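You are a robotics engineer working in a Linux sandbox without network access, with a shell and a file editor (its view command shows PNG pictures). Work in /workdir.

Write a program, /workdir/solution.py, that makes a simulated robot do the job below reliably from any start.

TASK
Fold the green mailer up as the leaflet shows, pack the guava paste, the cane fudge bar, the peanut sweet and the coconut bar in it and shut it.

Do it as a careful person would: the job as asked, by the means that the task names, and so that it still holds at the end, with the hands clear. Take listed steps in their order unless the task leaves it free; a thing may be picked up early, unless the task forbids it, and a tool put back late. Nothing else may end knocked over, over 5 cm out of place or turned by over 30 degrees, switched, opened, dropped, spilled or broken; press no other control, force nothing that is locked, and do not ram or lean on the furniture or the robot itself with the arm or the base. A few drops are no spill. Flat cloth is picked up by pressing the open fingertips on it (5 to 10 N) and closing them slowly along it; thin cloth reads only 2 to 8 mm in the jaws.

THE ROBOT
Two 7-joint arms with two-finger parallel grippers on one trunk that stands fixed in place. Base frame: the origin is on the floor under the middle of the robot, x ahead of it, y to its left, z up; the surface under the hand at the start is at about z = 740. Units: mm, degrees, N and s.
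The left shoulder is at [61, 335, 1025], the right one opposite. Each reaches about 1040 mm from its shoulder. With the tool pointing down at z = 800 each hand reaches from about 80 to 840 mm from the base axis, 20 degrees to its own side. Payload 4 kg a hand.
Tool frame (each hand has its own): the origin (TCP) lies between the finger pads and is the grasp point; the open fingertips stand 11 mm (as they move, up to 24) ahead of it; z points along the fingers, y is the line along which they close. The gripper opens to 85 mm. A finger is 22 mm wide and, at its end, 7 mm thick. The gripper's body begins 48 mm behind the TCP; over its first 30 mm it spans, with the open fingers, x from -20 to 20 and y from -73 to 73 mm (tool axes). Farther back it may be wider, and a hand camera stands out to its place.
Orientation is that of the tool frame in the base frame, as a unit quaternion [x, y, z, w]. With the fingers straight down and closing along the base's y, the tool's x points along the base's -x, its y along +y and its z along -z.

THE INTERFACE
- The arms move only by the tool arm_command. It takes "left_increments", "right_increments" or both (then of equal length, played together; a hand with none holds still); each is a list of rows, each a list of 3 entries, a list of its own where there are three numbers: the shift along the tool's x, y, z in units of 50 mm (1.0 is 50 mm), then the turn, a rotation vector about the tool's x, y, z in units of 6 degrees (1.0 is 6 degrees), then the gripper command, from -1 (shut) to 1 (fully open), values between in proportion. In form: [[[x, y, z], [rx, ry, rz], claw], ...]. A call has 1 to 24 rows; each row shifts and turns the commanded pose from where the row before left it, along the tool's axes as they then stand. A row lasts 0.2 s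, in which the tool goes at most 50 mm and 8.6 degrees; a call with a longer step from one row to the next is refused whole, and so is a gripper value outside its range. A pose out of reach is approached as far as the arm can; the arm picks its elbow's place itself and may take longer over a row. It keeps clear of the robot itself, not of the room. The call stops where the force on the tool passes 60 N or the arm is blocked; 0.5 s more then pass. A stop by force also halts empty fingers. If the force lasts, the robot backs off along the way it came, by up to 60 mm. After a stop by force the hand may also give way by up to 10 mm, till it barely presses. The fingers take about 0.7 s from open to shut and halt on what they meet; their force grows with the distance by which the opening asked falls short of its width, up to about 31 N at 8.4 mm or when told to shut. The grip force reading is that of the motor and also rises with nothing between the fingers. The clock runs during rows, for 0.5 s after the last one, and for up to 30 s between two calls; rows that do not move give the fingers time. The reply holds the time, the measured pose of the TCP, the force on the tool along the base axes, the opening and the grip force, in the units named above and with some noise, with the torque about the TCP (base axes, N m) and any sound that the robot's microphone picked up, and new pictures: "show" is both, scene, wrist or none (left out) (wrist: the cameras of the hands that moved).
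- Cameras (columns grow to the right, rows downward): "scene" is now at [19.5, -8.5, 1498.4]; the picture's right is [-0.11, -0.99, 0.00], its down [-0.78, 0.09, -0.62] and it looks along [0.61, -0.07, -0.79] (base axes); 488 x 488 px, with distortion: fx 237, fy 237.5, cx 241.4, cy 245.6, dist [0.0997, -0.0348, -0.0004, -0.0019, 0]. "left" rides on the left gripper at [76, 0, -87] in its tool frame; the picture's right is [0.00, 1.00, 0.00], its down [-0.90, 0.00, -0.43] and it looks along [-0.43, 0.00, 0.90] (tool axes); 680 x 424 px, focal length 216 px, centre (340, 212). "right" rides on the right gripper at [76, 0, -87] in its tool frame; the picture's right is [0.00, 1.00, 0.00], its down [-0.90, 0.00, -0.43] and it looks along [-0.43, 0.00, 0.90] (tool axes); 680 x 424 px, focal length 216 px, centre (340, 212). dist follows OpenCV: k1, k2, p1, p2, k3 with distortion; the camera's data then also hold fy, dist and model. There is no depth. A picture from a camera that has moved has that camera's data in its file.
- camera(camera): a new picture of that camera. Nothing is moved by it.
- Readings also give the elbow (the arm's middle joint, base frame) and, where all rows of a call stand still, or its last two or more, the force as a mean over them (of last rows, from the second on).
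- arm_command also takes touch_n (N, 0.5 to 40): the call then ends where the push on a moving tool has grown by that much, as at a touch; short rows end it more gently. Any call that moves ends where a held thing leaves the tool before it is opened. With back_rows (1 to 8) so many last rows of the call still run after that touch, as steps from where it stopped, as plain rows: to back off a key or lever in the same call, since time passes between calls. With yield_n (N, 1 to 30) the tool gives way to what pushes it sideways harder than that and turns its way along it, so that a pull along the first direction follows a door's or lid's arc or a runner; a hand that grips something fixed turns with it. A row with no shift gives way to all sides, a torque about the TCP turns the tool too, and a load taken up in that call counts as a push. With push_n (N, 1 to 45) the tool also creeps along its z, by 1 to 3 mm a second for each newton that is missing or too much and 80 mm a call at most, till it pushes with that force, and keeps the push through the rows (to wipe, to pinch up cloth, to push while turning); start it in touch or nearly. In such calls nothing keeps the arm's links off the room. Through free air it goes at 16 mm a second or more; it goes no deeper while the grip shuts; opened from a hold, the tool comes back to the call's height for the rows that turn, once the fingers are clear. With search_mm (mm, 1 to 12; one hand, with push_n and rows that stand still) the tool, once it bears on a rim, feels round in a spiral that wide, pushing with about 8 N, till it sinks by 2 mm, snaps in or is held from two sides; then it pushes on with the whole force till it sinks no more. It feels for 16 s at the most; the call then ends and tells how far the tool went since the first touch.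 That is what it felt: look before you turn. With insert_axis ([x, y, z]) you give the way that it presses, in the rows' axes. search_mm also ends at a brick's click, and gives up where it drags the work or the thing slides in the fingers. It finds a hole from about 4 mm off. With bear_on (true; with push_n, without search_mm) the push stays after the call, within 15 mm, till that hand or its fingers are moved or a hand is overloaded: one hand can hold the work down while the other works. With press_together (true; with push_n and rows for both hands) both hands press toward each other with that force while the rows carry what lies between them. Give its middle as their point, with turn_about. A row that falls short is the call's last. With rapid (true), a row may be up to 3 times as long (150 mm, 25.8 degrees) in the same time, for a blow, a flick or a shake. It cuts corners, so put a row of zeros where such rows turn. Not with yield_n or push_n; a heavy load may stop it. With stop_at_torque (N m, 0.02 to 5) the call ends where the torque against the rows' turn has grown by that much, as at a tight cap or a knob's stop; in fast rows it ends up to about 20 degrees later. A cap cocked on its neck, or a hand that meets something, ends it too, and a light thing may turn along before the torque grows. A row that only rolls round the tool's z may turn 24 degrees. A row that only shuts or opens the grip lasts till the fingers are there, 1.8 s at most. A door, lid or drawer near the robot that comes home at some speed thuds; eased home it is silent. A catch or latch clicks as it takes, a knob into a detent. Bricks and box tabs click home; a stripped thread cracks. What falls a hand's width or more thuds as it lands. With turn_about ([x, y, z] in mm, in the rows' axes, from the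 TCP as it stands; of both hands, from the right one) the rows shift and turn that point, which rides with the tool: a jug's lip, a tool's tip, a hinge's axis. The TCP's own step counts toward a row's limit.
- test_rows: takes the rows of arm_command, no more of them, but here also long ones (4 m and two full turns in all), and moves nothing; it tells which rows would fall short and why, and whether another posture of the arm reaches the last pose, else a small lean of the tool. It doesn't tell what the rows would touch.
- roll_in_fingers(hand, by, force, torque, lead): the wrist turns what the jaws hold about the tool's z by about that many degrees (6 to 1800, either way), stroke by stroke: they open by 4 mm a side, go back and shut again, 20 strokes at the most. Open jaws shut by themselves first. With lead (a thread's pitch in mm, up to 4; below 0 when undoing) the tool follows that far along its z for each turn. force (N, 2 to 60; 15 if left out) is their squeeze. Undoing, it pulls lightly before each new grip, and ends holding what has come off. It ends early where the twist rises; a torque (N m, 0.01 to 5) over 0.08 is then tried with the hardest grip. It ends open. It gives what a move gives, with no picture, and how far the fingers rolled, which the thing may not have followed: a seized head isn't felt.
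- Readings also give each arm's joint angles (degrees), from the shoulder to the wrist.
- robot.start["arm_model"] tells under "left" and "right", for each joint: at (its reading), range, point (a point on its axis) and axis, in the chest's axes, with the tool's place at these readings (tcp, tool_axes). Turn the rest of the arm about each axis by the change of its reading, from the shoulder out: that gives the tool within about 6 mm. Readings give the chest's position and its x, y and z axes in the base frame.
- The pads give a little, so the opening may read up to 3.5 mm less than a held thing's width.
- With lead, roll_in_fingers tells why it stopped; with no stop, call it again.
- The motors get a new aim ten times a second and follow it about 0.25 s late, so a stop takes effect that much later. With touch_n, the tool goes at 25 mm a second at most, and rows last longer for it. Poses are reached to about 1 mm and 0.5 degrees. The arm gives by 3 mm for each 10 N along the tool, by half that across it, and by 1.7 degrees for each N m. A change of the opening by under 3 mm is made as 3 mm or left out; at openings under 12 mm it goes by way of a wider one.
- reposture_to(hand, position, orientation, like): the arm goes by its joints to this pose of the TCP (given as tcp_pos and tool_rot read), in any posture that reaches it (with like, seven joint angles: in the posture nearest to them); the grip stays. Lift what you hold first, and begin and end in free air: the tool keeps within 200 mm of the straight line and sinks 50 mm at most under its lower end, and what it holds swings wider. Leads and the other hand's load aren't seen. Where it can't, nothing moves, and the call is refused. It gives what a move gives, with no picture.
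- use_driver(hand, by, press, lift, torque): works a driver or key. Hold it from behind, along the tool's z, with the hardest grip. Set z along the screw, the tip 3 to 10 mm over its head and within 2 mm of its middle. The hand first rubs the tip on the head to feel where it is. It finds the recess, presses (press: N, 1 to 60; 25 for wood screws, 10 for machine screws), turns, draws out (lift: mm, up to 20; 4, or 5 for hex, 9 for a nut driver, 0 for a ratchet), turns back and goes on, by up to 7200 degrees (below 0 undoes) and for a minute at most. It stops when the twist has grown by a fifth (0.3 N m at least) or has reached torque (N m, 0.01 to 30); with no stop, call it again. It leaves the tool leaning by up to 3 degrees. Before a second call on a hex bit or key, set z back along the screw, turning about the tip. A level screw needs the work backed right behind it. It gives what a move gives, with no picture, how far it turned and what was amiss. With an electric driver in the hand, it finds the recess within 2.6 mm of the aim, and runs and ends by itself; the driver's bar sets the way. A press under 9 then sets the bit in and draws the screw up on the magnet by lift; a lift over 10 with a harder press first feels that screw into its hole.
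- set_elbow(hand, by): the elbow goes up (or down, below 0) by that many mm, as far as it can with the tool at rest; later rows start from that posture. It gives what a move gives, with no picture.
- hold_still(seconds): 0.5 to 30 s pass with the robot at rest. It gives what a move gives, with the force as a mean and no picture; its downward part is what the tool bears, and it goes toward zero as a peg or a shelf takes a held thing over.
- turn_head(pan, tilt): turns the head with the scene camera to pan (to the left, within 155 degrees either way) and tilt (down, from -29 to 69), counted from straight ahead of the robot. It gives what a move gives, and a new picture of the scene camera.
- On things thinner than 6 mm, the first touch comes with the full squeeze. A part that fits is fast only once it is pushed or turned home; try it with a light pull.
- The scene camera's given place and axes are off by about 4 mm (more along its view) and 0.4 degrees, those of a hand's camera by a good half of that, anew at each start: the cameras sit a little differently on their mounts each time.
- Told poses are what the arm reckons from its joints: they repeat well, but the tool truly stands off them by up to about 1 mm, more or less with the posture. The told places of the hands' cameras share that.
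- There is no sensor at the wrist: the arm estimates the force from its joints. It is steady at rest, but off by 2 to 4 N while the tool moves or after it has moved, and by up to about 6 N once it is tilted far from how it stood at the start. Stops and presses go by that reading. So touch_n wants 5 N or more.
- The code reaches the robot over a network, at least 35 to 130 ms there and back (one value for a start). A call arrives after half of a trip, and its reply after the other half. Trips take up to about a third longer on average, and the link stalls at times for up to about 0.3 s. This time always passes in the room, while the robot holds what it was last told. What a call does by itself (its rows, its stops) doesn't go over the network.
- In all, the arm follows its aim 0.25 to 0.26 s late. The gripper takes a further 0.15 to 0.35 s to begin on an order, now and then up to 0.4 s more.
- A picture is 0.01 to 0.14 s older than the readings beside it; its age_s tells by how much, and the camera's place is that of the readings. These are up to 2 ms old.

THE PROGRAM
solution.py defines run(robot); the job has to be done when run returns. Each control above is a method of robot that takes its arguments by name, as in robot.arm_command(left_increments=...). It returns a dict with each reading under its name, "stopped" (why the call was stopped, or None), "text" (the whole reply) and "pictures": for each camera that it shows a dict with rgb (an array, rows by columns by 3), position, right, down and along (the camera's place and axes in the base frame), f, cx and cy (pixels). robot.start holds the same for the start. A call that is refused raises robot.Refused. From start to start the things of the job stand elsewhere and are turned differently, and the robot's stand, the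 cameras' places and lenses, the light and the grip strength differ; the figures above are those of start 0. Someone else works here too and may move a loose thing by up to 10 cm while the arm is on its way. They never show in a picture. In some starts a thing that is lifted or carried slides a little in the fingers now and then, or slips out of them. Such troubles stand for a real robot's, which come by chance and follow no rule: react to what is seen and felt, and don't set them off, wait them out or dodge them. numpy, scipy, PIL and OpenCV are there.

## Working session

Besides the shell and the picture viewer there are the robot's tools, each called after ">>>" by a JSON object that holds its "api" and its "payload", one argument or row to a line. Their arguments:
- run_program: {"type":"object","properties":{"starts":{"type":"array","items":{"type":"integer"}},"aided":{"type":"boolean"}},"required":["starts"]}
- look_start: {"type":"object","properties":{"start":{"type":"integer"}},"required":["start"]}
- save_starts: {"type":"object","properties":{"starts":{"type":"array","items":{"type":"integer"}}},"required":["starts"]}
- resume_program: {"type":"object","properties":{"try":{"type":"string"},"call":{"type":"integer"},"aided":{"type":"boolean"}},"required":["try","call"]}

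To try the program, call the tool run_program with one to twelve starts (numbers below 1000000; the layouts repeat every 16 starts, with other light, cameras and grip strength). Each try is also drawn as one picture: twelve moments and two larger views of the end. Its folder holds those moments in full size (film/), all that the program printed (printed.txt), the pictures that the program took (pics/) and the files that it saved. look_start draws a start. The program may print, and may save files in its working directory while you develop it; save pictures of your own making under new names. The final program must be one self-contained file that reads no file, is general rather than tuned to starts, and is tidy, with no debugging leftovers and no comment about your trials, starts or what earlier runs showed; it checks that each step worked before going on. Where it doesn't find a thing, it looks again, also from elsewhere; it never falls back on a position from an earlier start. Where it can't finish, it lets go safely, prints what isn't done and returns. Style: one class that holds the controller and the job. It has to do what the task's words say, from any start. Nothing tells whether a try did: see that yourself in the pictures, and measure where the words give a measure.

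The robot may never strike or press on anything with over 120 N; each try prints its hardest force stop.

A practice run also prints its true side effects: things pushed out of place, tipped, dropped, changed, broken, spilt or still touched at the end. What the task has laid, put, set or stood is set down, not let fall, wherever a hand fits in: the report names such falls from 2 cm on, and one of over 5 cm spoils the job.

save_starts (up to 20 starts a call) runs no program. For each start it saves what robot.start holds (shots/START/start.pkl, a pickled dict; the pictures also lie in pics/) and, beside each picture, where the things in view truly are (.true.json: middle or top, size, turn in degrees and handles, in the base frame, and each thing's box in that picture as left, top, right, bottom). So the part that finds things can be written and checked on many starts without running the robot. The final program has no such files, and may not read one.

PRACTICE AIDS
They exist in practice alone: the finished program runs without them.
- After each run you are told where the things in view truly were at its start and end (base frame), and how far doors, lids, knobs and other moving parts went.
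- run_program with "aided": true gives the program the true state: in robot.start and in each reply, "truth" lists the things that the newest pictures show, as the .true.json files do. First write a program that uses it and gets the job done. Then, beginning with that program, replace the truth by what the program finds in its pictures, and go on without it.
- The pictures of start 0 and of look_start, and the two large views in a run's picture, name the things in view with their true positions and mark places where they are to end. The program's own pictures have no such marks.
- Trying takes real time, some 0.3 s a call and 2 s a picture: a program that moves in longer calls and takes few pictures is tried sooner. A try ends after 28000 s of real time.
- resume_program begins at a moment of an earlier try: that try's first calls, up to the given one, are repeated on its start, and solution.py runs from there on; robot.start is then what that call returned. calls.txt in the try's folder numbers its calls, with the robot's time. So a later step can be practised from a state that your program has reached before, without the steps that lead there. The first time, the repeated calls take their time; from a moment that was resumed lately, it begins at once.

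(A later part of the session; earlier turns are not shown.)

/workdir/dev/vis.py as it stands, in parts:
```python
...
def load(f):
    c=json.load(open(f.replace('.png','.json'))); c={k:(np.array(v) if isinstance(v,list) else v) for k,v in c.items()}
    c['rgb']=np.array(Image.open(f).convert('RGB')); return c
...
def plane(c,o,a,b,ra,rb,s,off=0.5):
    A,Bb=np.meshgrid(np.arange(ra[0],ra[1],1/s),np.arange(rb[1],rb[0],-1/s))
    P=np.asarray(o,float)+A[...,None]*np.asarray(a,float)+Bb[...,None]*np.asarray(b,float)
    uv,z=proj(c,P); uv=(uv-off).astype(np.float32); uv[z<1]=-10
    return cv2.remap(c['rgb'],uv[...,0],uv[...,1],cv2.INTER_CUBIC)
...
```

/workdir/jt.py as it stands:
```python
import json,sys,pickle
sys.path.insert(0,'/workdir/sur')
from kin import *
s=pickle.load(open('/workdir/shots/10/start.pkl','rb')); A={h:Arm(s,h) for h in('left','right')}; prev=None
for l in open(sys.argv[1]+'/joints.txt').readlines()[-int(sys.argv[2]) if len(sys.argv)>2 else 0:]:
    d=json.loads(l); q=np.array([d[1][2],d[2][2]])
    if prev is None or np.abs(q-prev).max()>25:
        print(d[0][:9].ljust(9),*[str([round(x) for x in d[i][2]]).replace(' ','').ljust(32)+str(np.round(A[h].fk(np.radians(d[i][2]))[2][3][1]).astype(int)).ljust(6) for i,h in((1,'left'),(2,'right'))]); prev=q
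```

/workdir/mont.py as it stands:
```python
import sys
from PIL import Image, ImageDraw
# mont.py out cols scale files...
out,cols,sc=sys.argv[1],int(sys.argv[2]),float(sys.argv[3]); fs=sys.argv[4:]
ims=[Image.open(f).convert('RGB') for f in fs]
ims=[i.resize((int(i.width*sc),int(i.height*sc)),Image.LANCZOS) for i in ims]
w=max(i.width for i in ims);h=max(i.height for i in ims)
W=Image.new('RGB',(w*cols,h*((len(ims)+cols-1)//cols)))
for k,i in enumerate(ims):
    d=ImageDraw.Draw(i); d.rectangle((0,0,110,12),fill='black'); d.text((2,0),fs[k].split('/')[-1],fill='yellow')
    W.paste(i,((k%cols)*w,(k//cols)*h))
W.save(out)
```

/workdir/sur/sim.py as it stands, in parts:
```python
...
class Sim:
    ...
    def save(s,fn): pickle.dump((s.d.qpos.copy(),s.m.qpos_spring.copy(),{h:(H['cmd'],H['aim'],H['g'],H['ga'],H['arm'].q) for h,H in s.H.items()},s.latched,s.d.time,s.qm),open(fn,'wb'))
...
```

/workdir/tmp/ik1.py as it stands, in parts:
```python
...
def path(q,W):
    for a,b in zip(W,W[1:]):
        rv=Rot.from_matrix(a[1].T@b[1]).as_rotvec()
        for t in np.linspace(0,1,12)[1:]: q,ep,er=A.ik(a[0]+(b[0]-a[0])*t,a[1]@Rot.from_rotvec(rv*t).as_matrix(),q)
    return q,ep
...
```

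View /workdir/tmp/m.png

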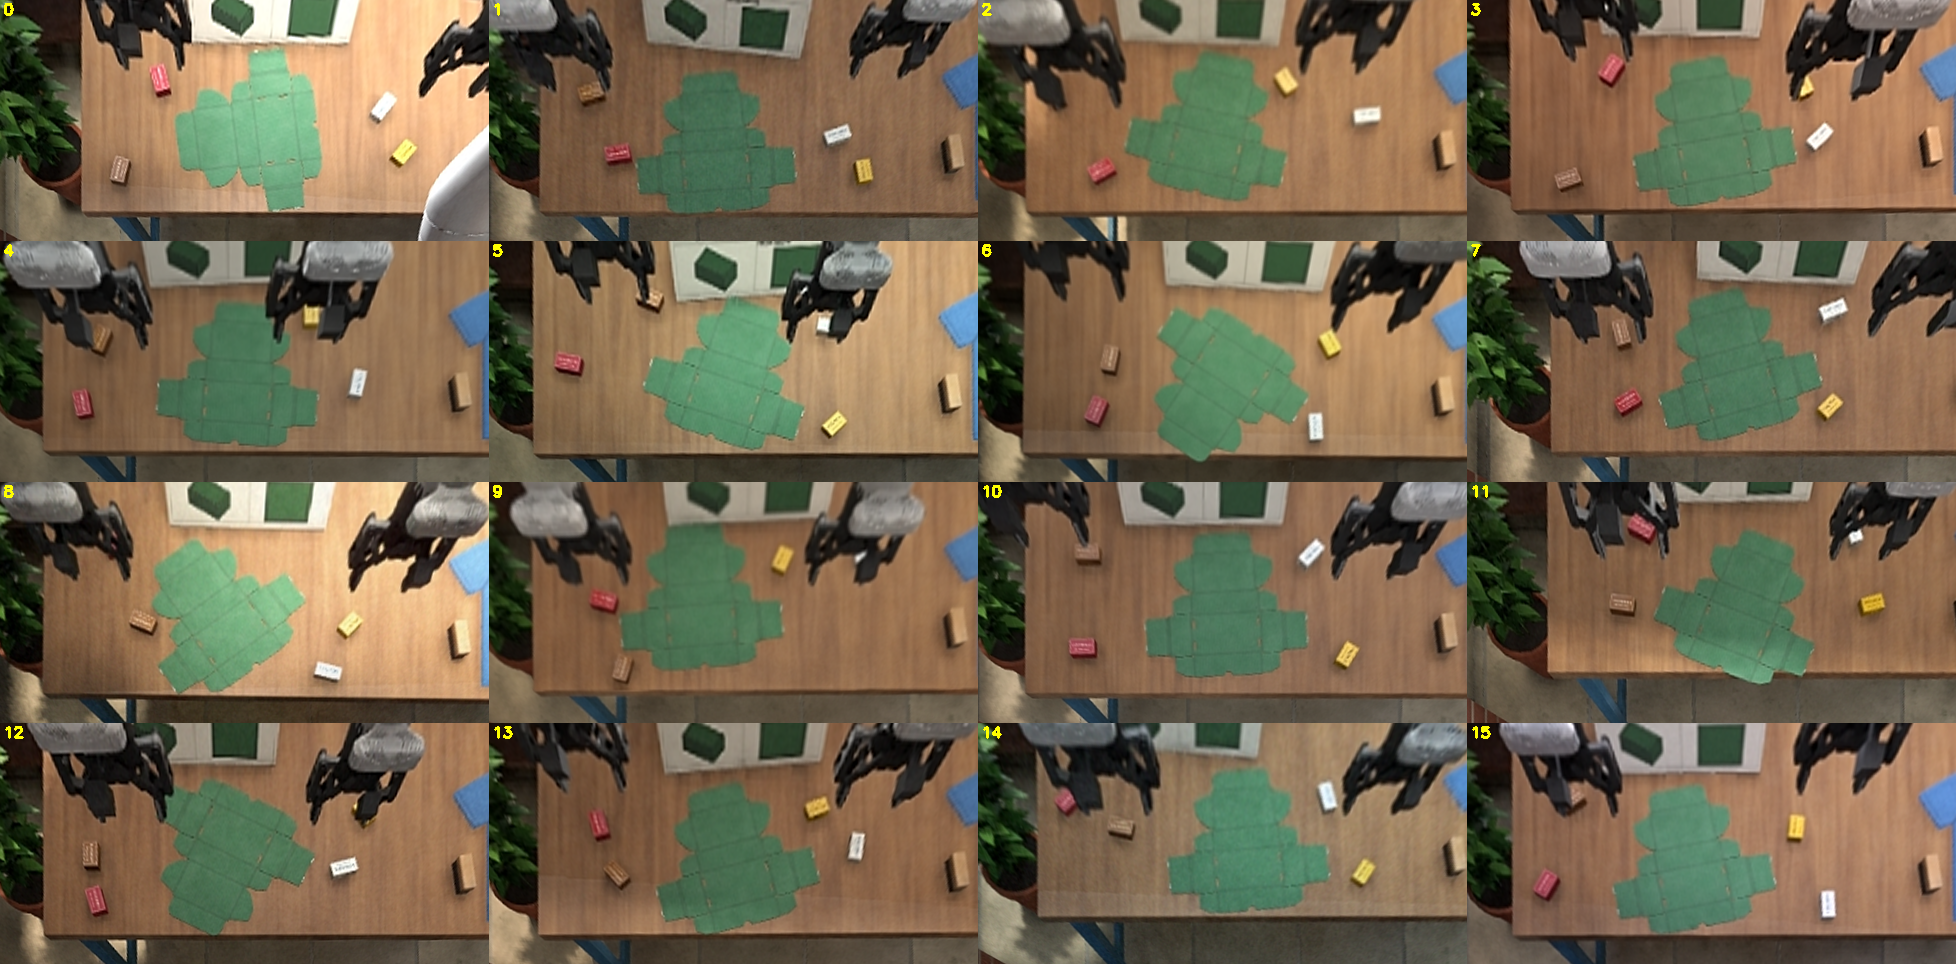

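```bash
cd /workdir; for r in 012 013 014 015 018 019 020; do echo $r $(ls runs/${r}_start10/pics | grep png | wc -l) $(head -1 runs/${r}_start10/log.txt | cut -c1-40) $(grep -o '^\[[^]]*\]' runs/${r}_start10/log.txt | tr -d '\n' | cut -c1-400); done; cd runs/023_start10/pics; python3 /workdir/mont.py /workdir/tmp/m.png 3 0.8 160_left.png 171_right.png 174_right.png 180_right.png 209_left.png 219_left.png 226_left.png 229_right.png 232_right.png 245_right.png 246_right.png 248_left.png
```

```text
012 60 = [569.0, -45.0, 741.0] -87.0 [over][press][slide][slide][up][a][seesaw][under][let down!][to hold][hold][50][95][140][off][a][to hold][hold][below][140][off][up][up][to hold][hold][round][to ear][90][top][off][up][to ear][90][top][off][up][clear][up][to hold][hold][to ear][90][top][off][up][to ear][90][top][off][up][clear][over][press][slide][slide][up][][up][to hold][hold][below][90][open][o60][o110][o150][close][squeeze][re
013 67 = [569.0, -45.0, 741.0] -87.0 [over][press][slide][slide][up][a][seesaw][under][let down!][to hold][hold][50][95][140][off][a][to hold][hold][below][140][off][up][up][to hold][hold][round][to ear][90][top][off][up][to ear][90][top][off][up][clear][up][to hold][hold][to ear][90][top][off][up][to ear][90][top][off][up][to front][push][off][to back][push][off][away][clear][over][press][slide][slide][up][][up][to hold][hold][below
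014 16 resumed 165.8 165.8 [[0.4, 0.0, 0.3], [1 [over][press][slide][slide][up][][up][to hold][hold][below][90][open][o60][o110][o150][close][squeeze][release][up]
015 78 = [569.0, -45.0, 741.0] -87.0 [over][press][slide][slide][up][a][seesaw][under][let down!][to hold][hold][50][95][140][off][a][to hold][hold][below][140][off][up][up][to hold][hold][round][to ear][90][top][off][up][to ear][90][top][off][up][clear][up][to hold][hold][to ear][90][top][off][up][to ear][90][top][off][up][to front][push][off][to back][push][off][away][clear][over][press][slide][slide][up][][up][to hold][hold][below
018 9 resumed 198.6 198.6 [[-0.2, -0.1, 15.3], [up][over][push 58][push 54][push 50][push 46][push 42][off]
019 15 resumed 209.9 209.9 [[-0.2, -0.0, 15.2], [clear][up][to hold][hold][below][90][open][o110][o140][o160][o170][squeeze][release][up][over][seat][off][clear][over][][pinch][lift][carry][open][up]
020 14 resumed 209.9 209.9 [[-0.2, -0.0, 15.2], [over][pinch][bear][clear][below][90][open][o110][o140][o160][o170][squeeze][release][up][over][seat][off][][lift][carry][open][up]
```

View /workdir/tmp/m.png

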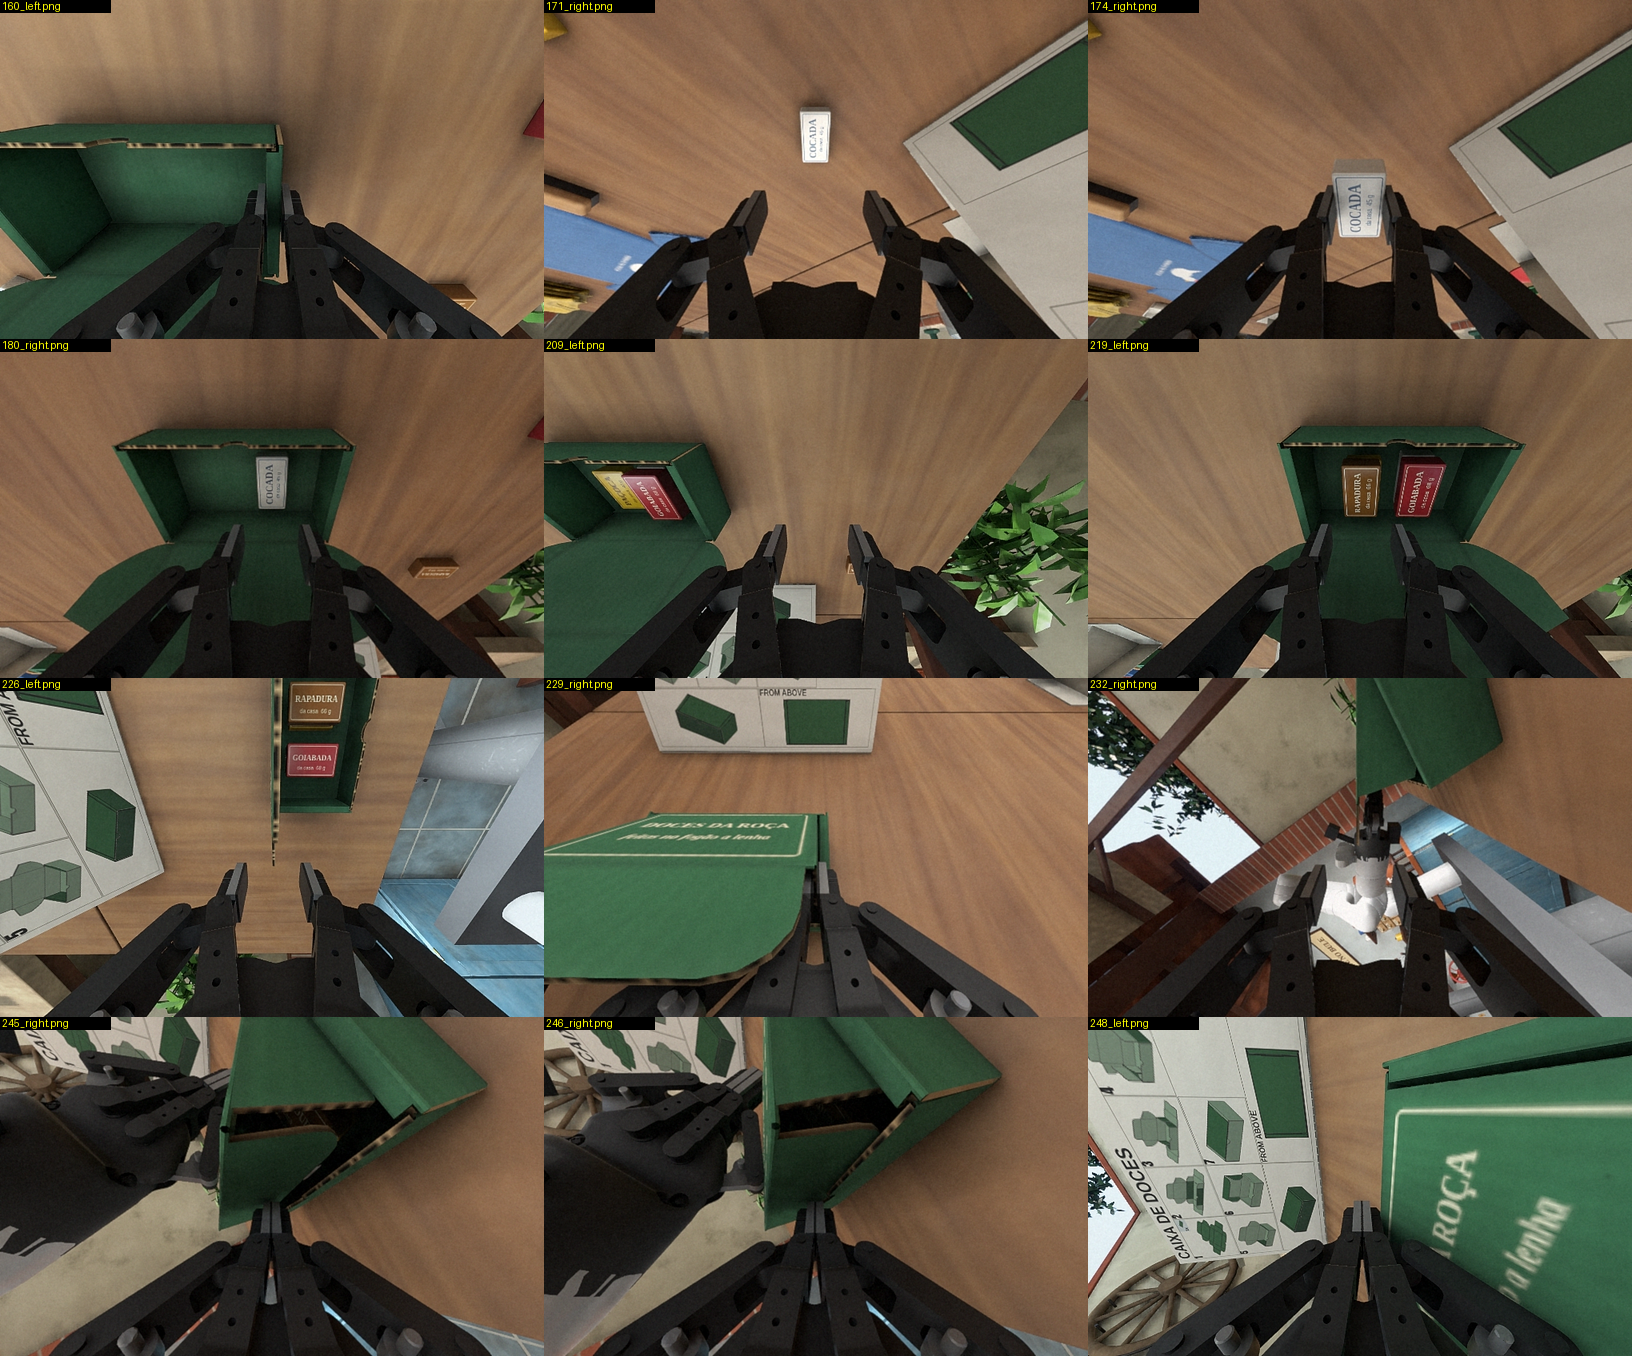

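```bash
cd /workdir; python3 - <<'E'
import sys; sys.path.insert(0,'dev')
from vis import *
rows=[]
for name,cam in(('cane fudge bar','left'),('guava paste','left'),('peanut sweet','right'),('coconut bar','right')):
  ims=[]
  for i in range(16):
    T={}
    for cm in('scene','left','right'):
        d=json.load(open(f'shots/{i}/pics/000_{cm}.true.json'))
        for t in (d if isinstance(d,list) else d['things']): T[t['name']]=t
    t=T[name]; c=load(f'shots/{i}/pics/000_{cam}.png'); a=np.radians(t['yaw']); p=np.array(t['centre']); p[2]=2*p[2]-740
    ims.append(plane(c,p,[np.cos(a),np.sin(a),0],[-np.sin(a),np.cos(a),0],(-55,55),(-40,40),2))
  rows+=[np.hstack(ims[:8]),np.hstack(ims[8:])]
Image.fromarray(np.vstack(rows)).save('tmp/m.png')
E
```

```text
(no output)
```

View /workdir/tmp/m.png

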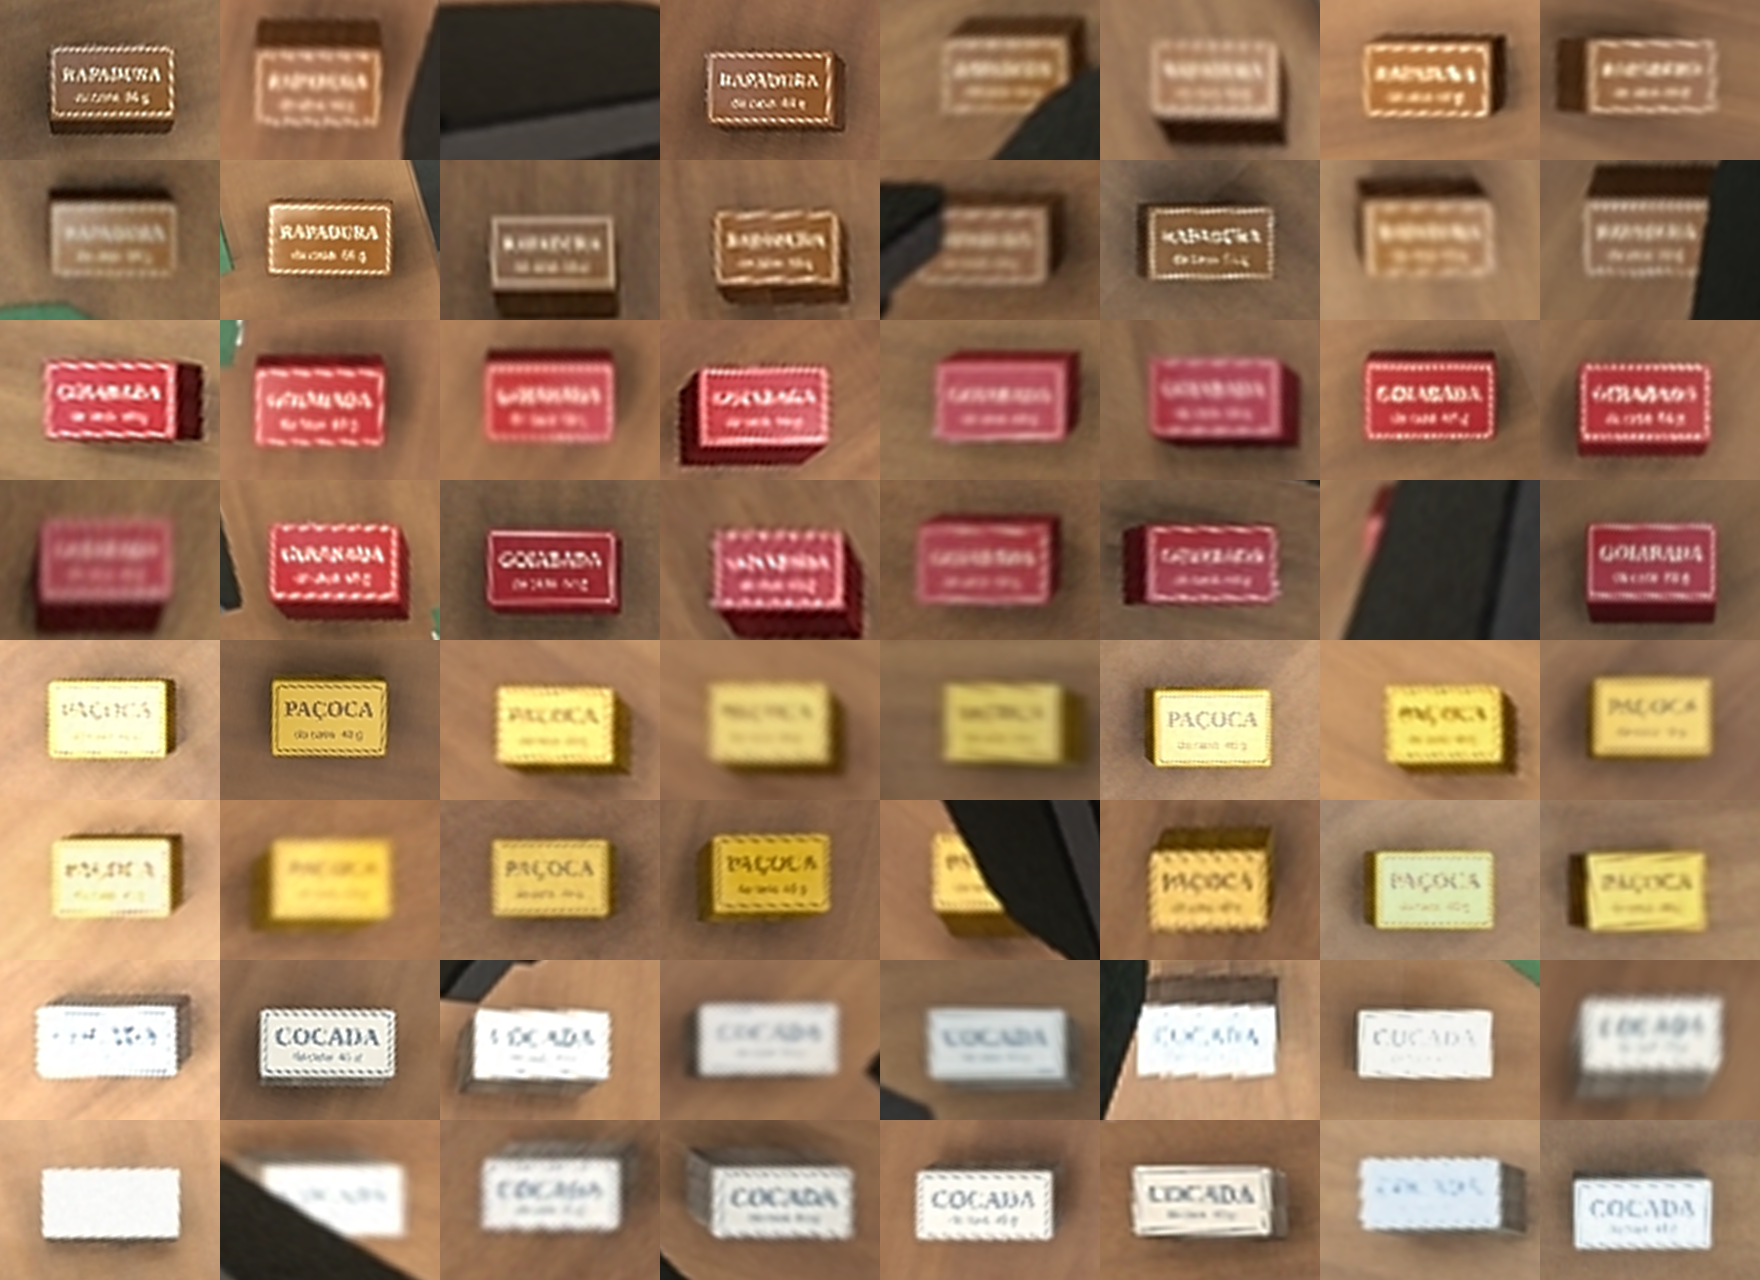

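```bash
cd /workdir; python3 jt.py runs/015_start10 | head -50; echo; python3 jt.py runs/023_start10 | tail -22; cat sur/kin.py; wc sur/*.py
```

```text
over      [8,56,-36,77,35,58,127]         290    [-11,63,-59,82,57,67,127]       -412  
slide     [5,47,-33,106,39,39,116]        309    [-6,58,-57,104,61,54,103]       -375  
a         [49,35,-14,121,62,29,63]        151    [-31,93,-68,53,13,72,103]       -556  
to hold   [66,61,3,143,140,73,-21]        -3     [-29,92,-68,59,12,65,101]       -541  
140       [66,65,2,142,139,76,-23]        -16    [-17,69,-64,91,36,51,102]       -453  
off       [66,64,2,142,139,76,-23]        -15    [-31,81,-66,66,19,78,104]       -549  
a         [-22,56,-47,115,172,-10,1]      464    [61,38,-21,132,88,47,20]        -107  
to hold   [27,40,-5,113,150,-14,-2]       212    [54,29,-20,127,78,43,42]        -172  
round     [26,41,-6,113,149,-13,0]        216    [-52,60,-79,110,39,49,143]      -621  
to ear    [26,41,-6,113,149,-12,0]        216    [-35,89,-75,83,35,54,157]       -581  
90        [26,41,-6,113,149,-12,0]        216    [-27,57,-48,122,57,2,123]       -494  
top       [26,41,-6,113,149,-12,0]        216    [22,40,-6,122,31,-11,123]       -231  
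off       [26,41,-6,113,149,-12,0]        216    [-42,80,-70,109,48,32,143]      -616  
to ear    [26,41,-6,113,149,-12,0]        216    [20,38,-30,140,119,30,22]       -249  
90        [26,41,-6,113,149,-12,0]        216    [0,41,-19,119,140,-17,24]       -335  
clear     [10,22,5,113,156,-46,10]        308    [0,28,-20,128,134,-14,29]       -337  
to hold   [10,22,5,113,156,-46,10]        308    [30,40,-1,113,143,-16,6]        -201  
to ear    [-9,61,-10,87,132,-59,38]       395    [28,41,-3,113,142,-14,8]        -207  
90        [-19,50,-34,123,85,-10,91]      438    [28,41,-3,113,142,-14,8]        -206  
top       [26,40,-1,123,36,-12,115]       217    [28,41,-3,113,142,-14,8]        -207  
off       [-44,82,-73,111,58,33,134]      629    [28,41,-3,113,142,-14,8]        -207  
to ear    [15,41,-38,140,114,36,24]       266    [28,41,-3,113,142,-14,8]        -207  
90        [1,40,-18,121,134,-16,29]       332    [28,41,-3,113,142,-14,8]        -207  
to back   [15,37,6,86,152,-56,4]          270    [28,41,-3,113,142,-14,8]        -207  
away      [5,23,5,112,150,-48,19]         320    [28,41,-3,113,142,-14,8]        -206  
clear     [6,23,5,112,150,-48,19]         319    [14,23,10,111,154,-48,14]       -295  
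over      [31,38,15,109,164,-35,-6]       202    [36,39,22,108,157,-37,1]        -179  
          [19,20,21,117,150,-48,22]       288    [40,34,24,115,157,-36,0]        -182  
to hold   [19,20,21,117,150,-48,22]       288    [32,38,-1,118,132,-12,14]       -198  
below     [-24,53,-8,125,116,-35,82]      473    [29,39,-4,119,131,-10,16]       -205  
o60       [22,31,5,118,133,-33,23]        253    [29,39,-4,119,131,-10,16]       -206  
o110      [49,36,24,110,150,-38,-5]       146    [29,39,-4,119,131,-10,16]       -206  
clear     [51,39,26,110,152,-37,-7]       125    [21,19,18,118,150,-46,16]       -286  
below     [51,39,26,110,152,-37,-6]       125    [-30,54,-14,128,115,-30,84]     -502  
o60       [51,39,26,110,152,-37,-6]       126    [20,30,2,120,134,-31,20]        -263  
o110      [51,39,26,110,152,-37,-6]       125    [48,35,23,111,152,-37,-8]       -152  

out       [-37,39,-74,73,37,93,150]       493    [-24,46,-63,99,57,57,122]       -462  
down      [-37,39,-74,73,37,93,150]       493    [-28,47,-42,118,74,37,82]       -477  
carry     [-37,39,-74,73,37,93,150]       493    [7,55,-55,78,58,65,110]         -298  
out       [-37,39,-74,73,37,93,150]       493    [-24,46,-62,99,57,57,122]       -459  
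over guav [-16,39,-38,96,39,62,51]        408    [-24,46,-62,99,57,57,122]       -459  
carry     [6,55,-55,79,58,65,110]         301    [-24,46,-62,99,57,57,122]       -459  
out       [-24,46,-62,99,56,56,122]       458    [-24,46,-62,99,57,57,122]       -459  
over cane [4,75,-34,10,45,99,82]          308    [-24,46,-62,99,57,57,122]       -459  
carry     [15,58,-53,70,57,68,110]        249    [-24,46,-62,99,57,57,122]       -459  
out       [-23,45,-61,99,56,56,122]       455    [-24,46,-62,99,57,57,122]       -459  
posture   [-35,39,-73,88,38,80,140]       487    [-22,56,-90,62,60,105,46]       -474  
posture   [-22,57,-91,63,60,105,45]       474    [-22,56,-90,62,60,105,46]       -474  
fold      [1,63,-65,59,54,85,-55]         331    [1,63,-65,59,54,85,-55]         -333  
lid       [17,57,-42,126,127,78,-151]     234    [17,57,-42,126,128,78,-151]     -236  
to tuck   [17,57,-42,126,127,78,-151]     234    [-41,78,-40,94,133,-65,-157]    -603  
round     [14,58,-44,63,57,62,28]         248    [-35,79,-43,96,128,-58,-154]    -574  
roll      [15,60,-41,71,60,54,20]         244    [-40,95,-55,89,149,-50,-71]     -607  
unroll    [15,59,-41,71,60,54,20]         245    [-39,88,-48,94,137,-52,-99]     -599  
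to shut   [15,59,-40,72,60,54,20]         243    [-8,43,-40,133,10,-39,-72]      -374  
down      [31,54,-20,100,114,48,-49]      159    [-26,51,-34,140,32,-44,-70]     -478  
up        [13,56,-47,69,60,61,22]         260    [-26,51,-34,140,32,-44,-70]     -477  
park      [-37,49,-88,88,49,89,130]       526    [42,26,53,91,-21,74,-165]       -208  
import numpy as np
from scipy.spatial.transform import Rotation as Rot
def rod(a,t):
    K=np.array([[0,-a[2],a[1]],[a[2],0,-a[0]],[-a[1],a[0],0]]); return np.eye(3)+np.sin(t)*K+(1-np.cos(t))*K@K
def rotvec(R):
    v=np.array([R[2,1]-R[1,2],R[0,2]-R[2,0],R[1,0]-R[0,1]])/2; s=np.linalg.norm(v); c=(np.trace(R)-1)/2
    if s<1e-9: return v
    return v/s*np.arctan2(s,c)
class Arm:
    def __init__(s,start,h):
        m=start['arm_model'][h]; C=np.array(start['chest position']); A=np.array(start['chest axes']).T
        s.at=np.radians(m['at']); s.lim=np.radians(m['range']); s.pt=np.array(m['point'])@A.T+C
        s.ax=np.array(m['axis'])@A.T; s.ax/=np.linalg.norm(s.ax,axis=1)[:,None]
        s.tcp=A@np.array(m['tcp'])+C; s.T=Rot.from_matrix(A@np.array(m['tool_axes']).T).as_matrix(); s.q=s.at.copy()
    def fk(s,q):
        R=np.eye(3); t=np.zeros(3); P=[];X=[]
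        for i in range(7):
            P.append(R@s.pt[i]+t); X.append(R@s.ax[i]); Q=rod(s.ax[i],q[i]-s.at[i]); t=t+R@(s.pt[i]-Q@s.pt[i]); R=R@Q
        return R@s.tcp+t,R@s.T,np.array(P),np.array(X)
    def ik(s,p,R,q=None,it=30):
        q=(s.q if q is None else q).copy()
        for _ in range(it):
            a,B,P,X=s.fk(q); e=np.r_[(p-a)/1000,rotvec(R@B.T)*.3]
            if np.abs(e).max()<2e-5: break
            J=np.vstack([np.cross(X,(a-P)/1000).T,X.T*.3]); free=np.ones(7,bool)
            for _ in range(3):
                Jf=J*free; dq=Jf.T@np.linalg.solve(Jf@Jf.T+1e-4*np.eye(6),e)
                bad=((q+dq<s.lim[:,0])|(q+dq>s.lim[:,1]))&free
                if not bad.any(): break
                free&=~bad
            q=np.clip(q+dq*min(1,.2/max(np.abs(dq).max(),1e-9)),s.lim[:,0],s.lim[:,1])
        a,B,P,X=s.fk(q)
        return q,np.linalg.norm(p-a),np.degrees(np.linalg.norm(rotvec(R@B.T)))
    def caps(s,q=None):
        a,B,P,X=s.fk(s.q if q is None else q)
        return [(P[1],P[3],52),(P[3],P[5],48),(P[5],a-B[:,2]*145,46)]
def segdist(a,b,c,d):
    t=np.linspace(0,1,25)[:,None]; P=a+t*(b-a); e=d-c; k=np.clip((P-c)@e/(e@e),0,1)[:,None]
    return np.linalg.norm(P-c-k*e,axis=1).min()
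   12    44   550 sur/go.py
   39   114  2093 sur/kin.py
  259  1281 21566 sur/sim.py
  310  1439 24209 total
```

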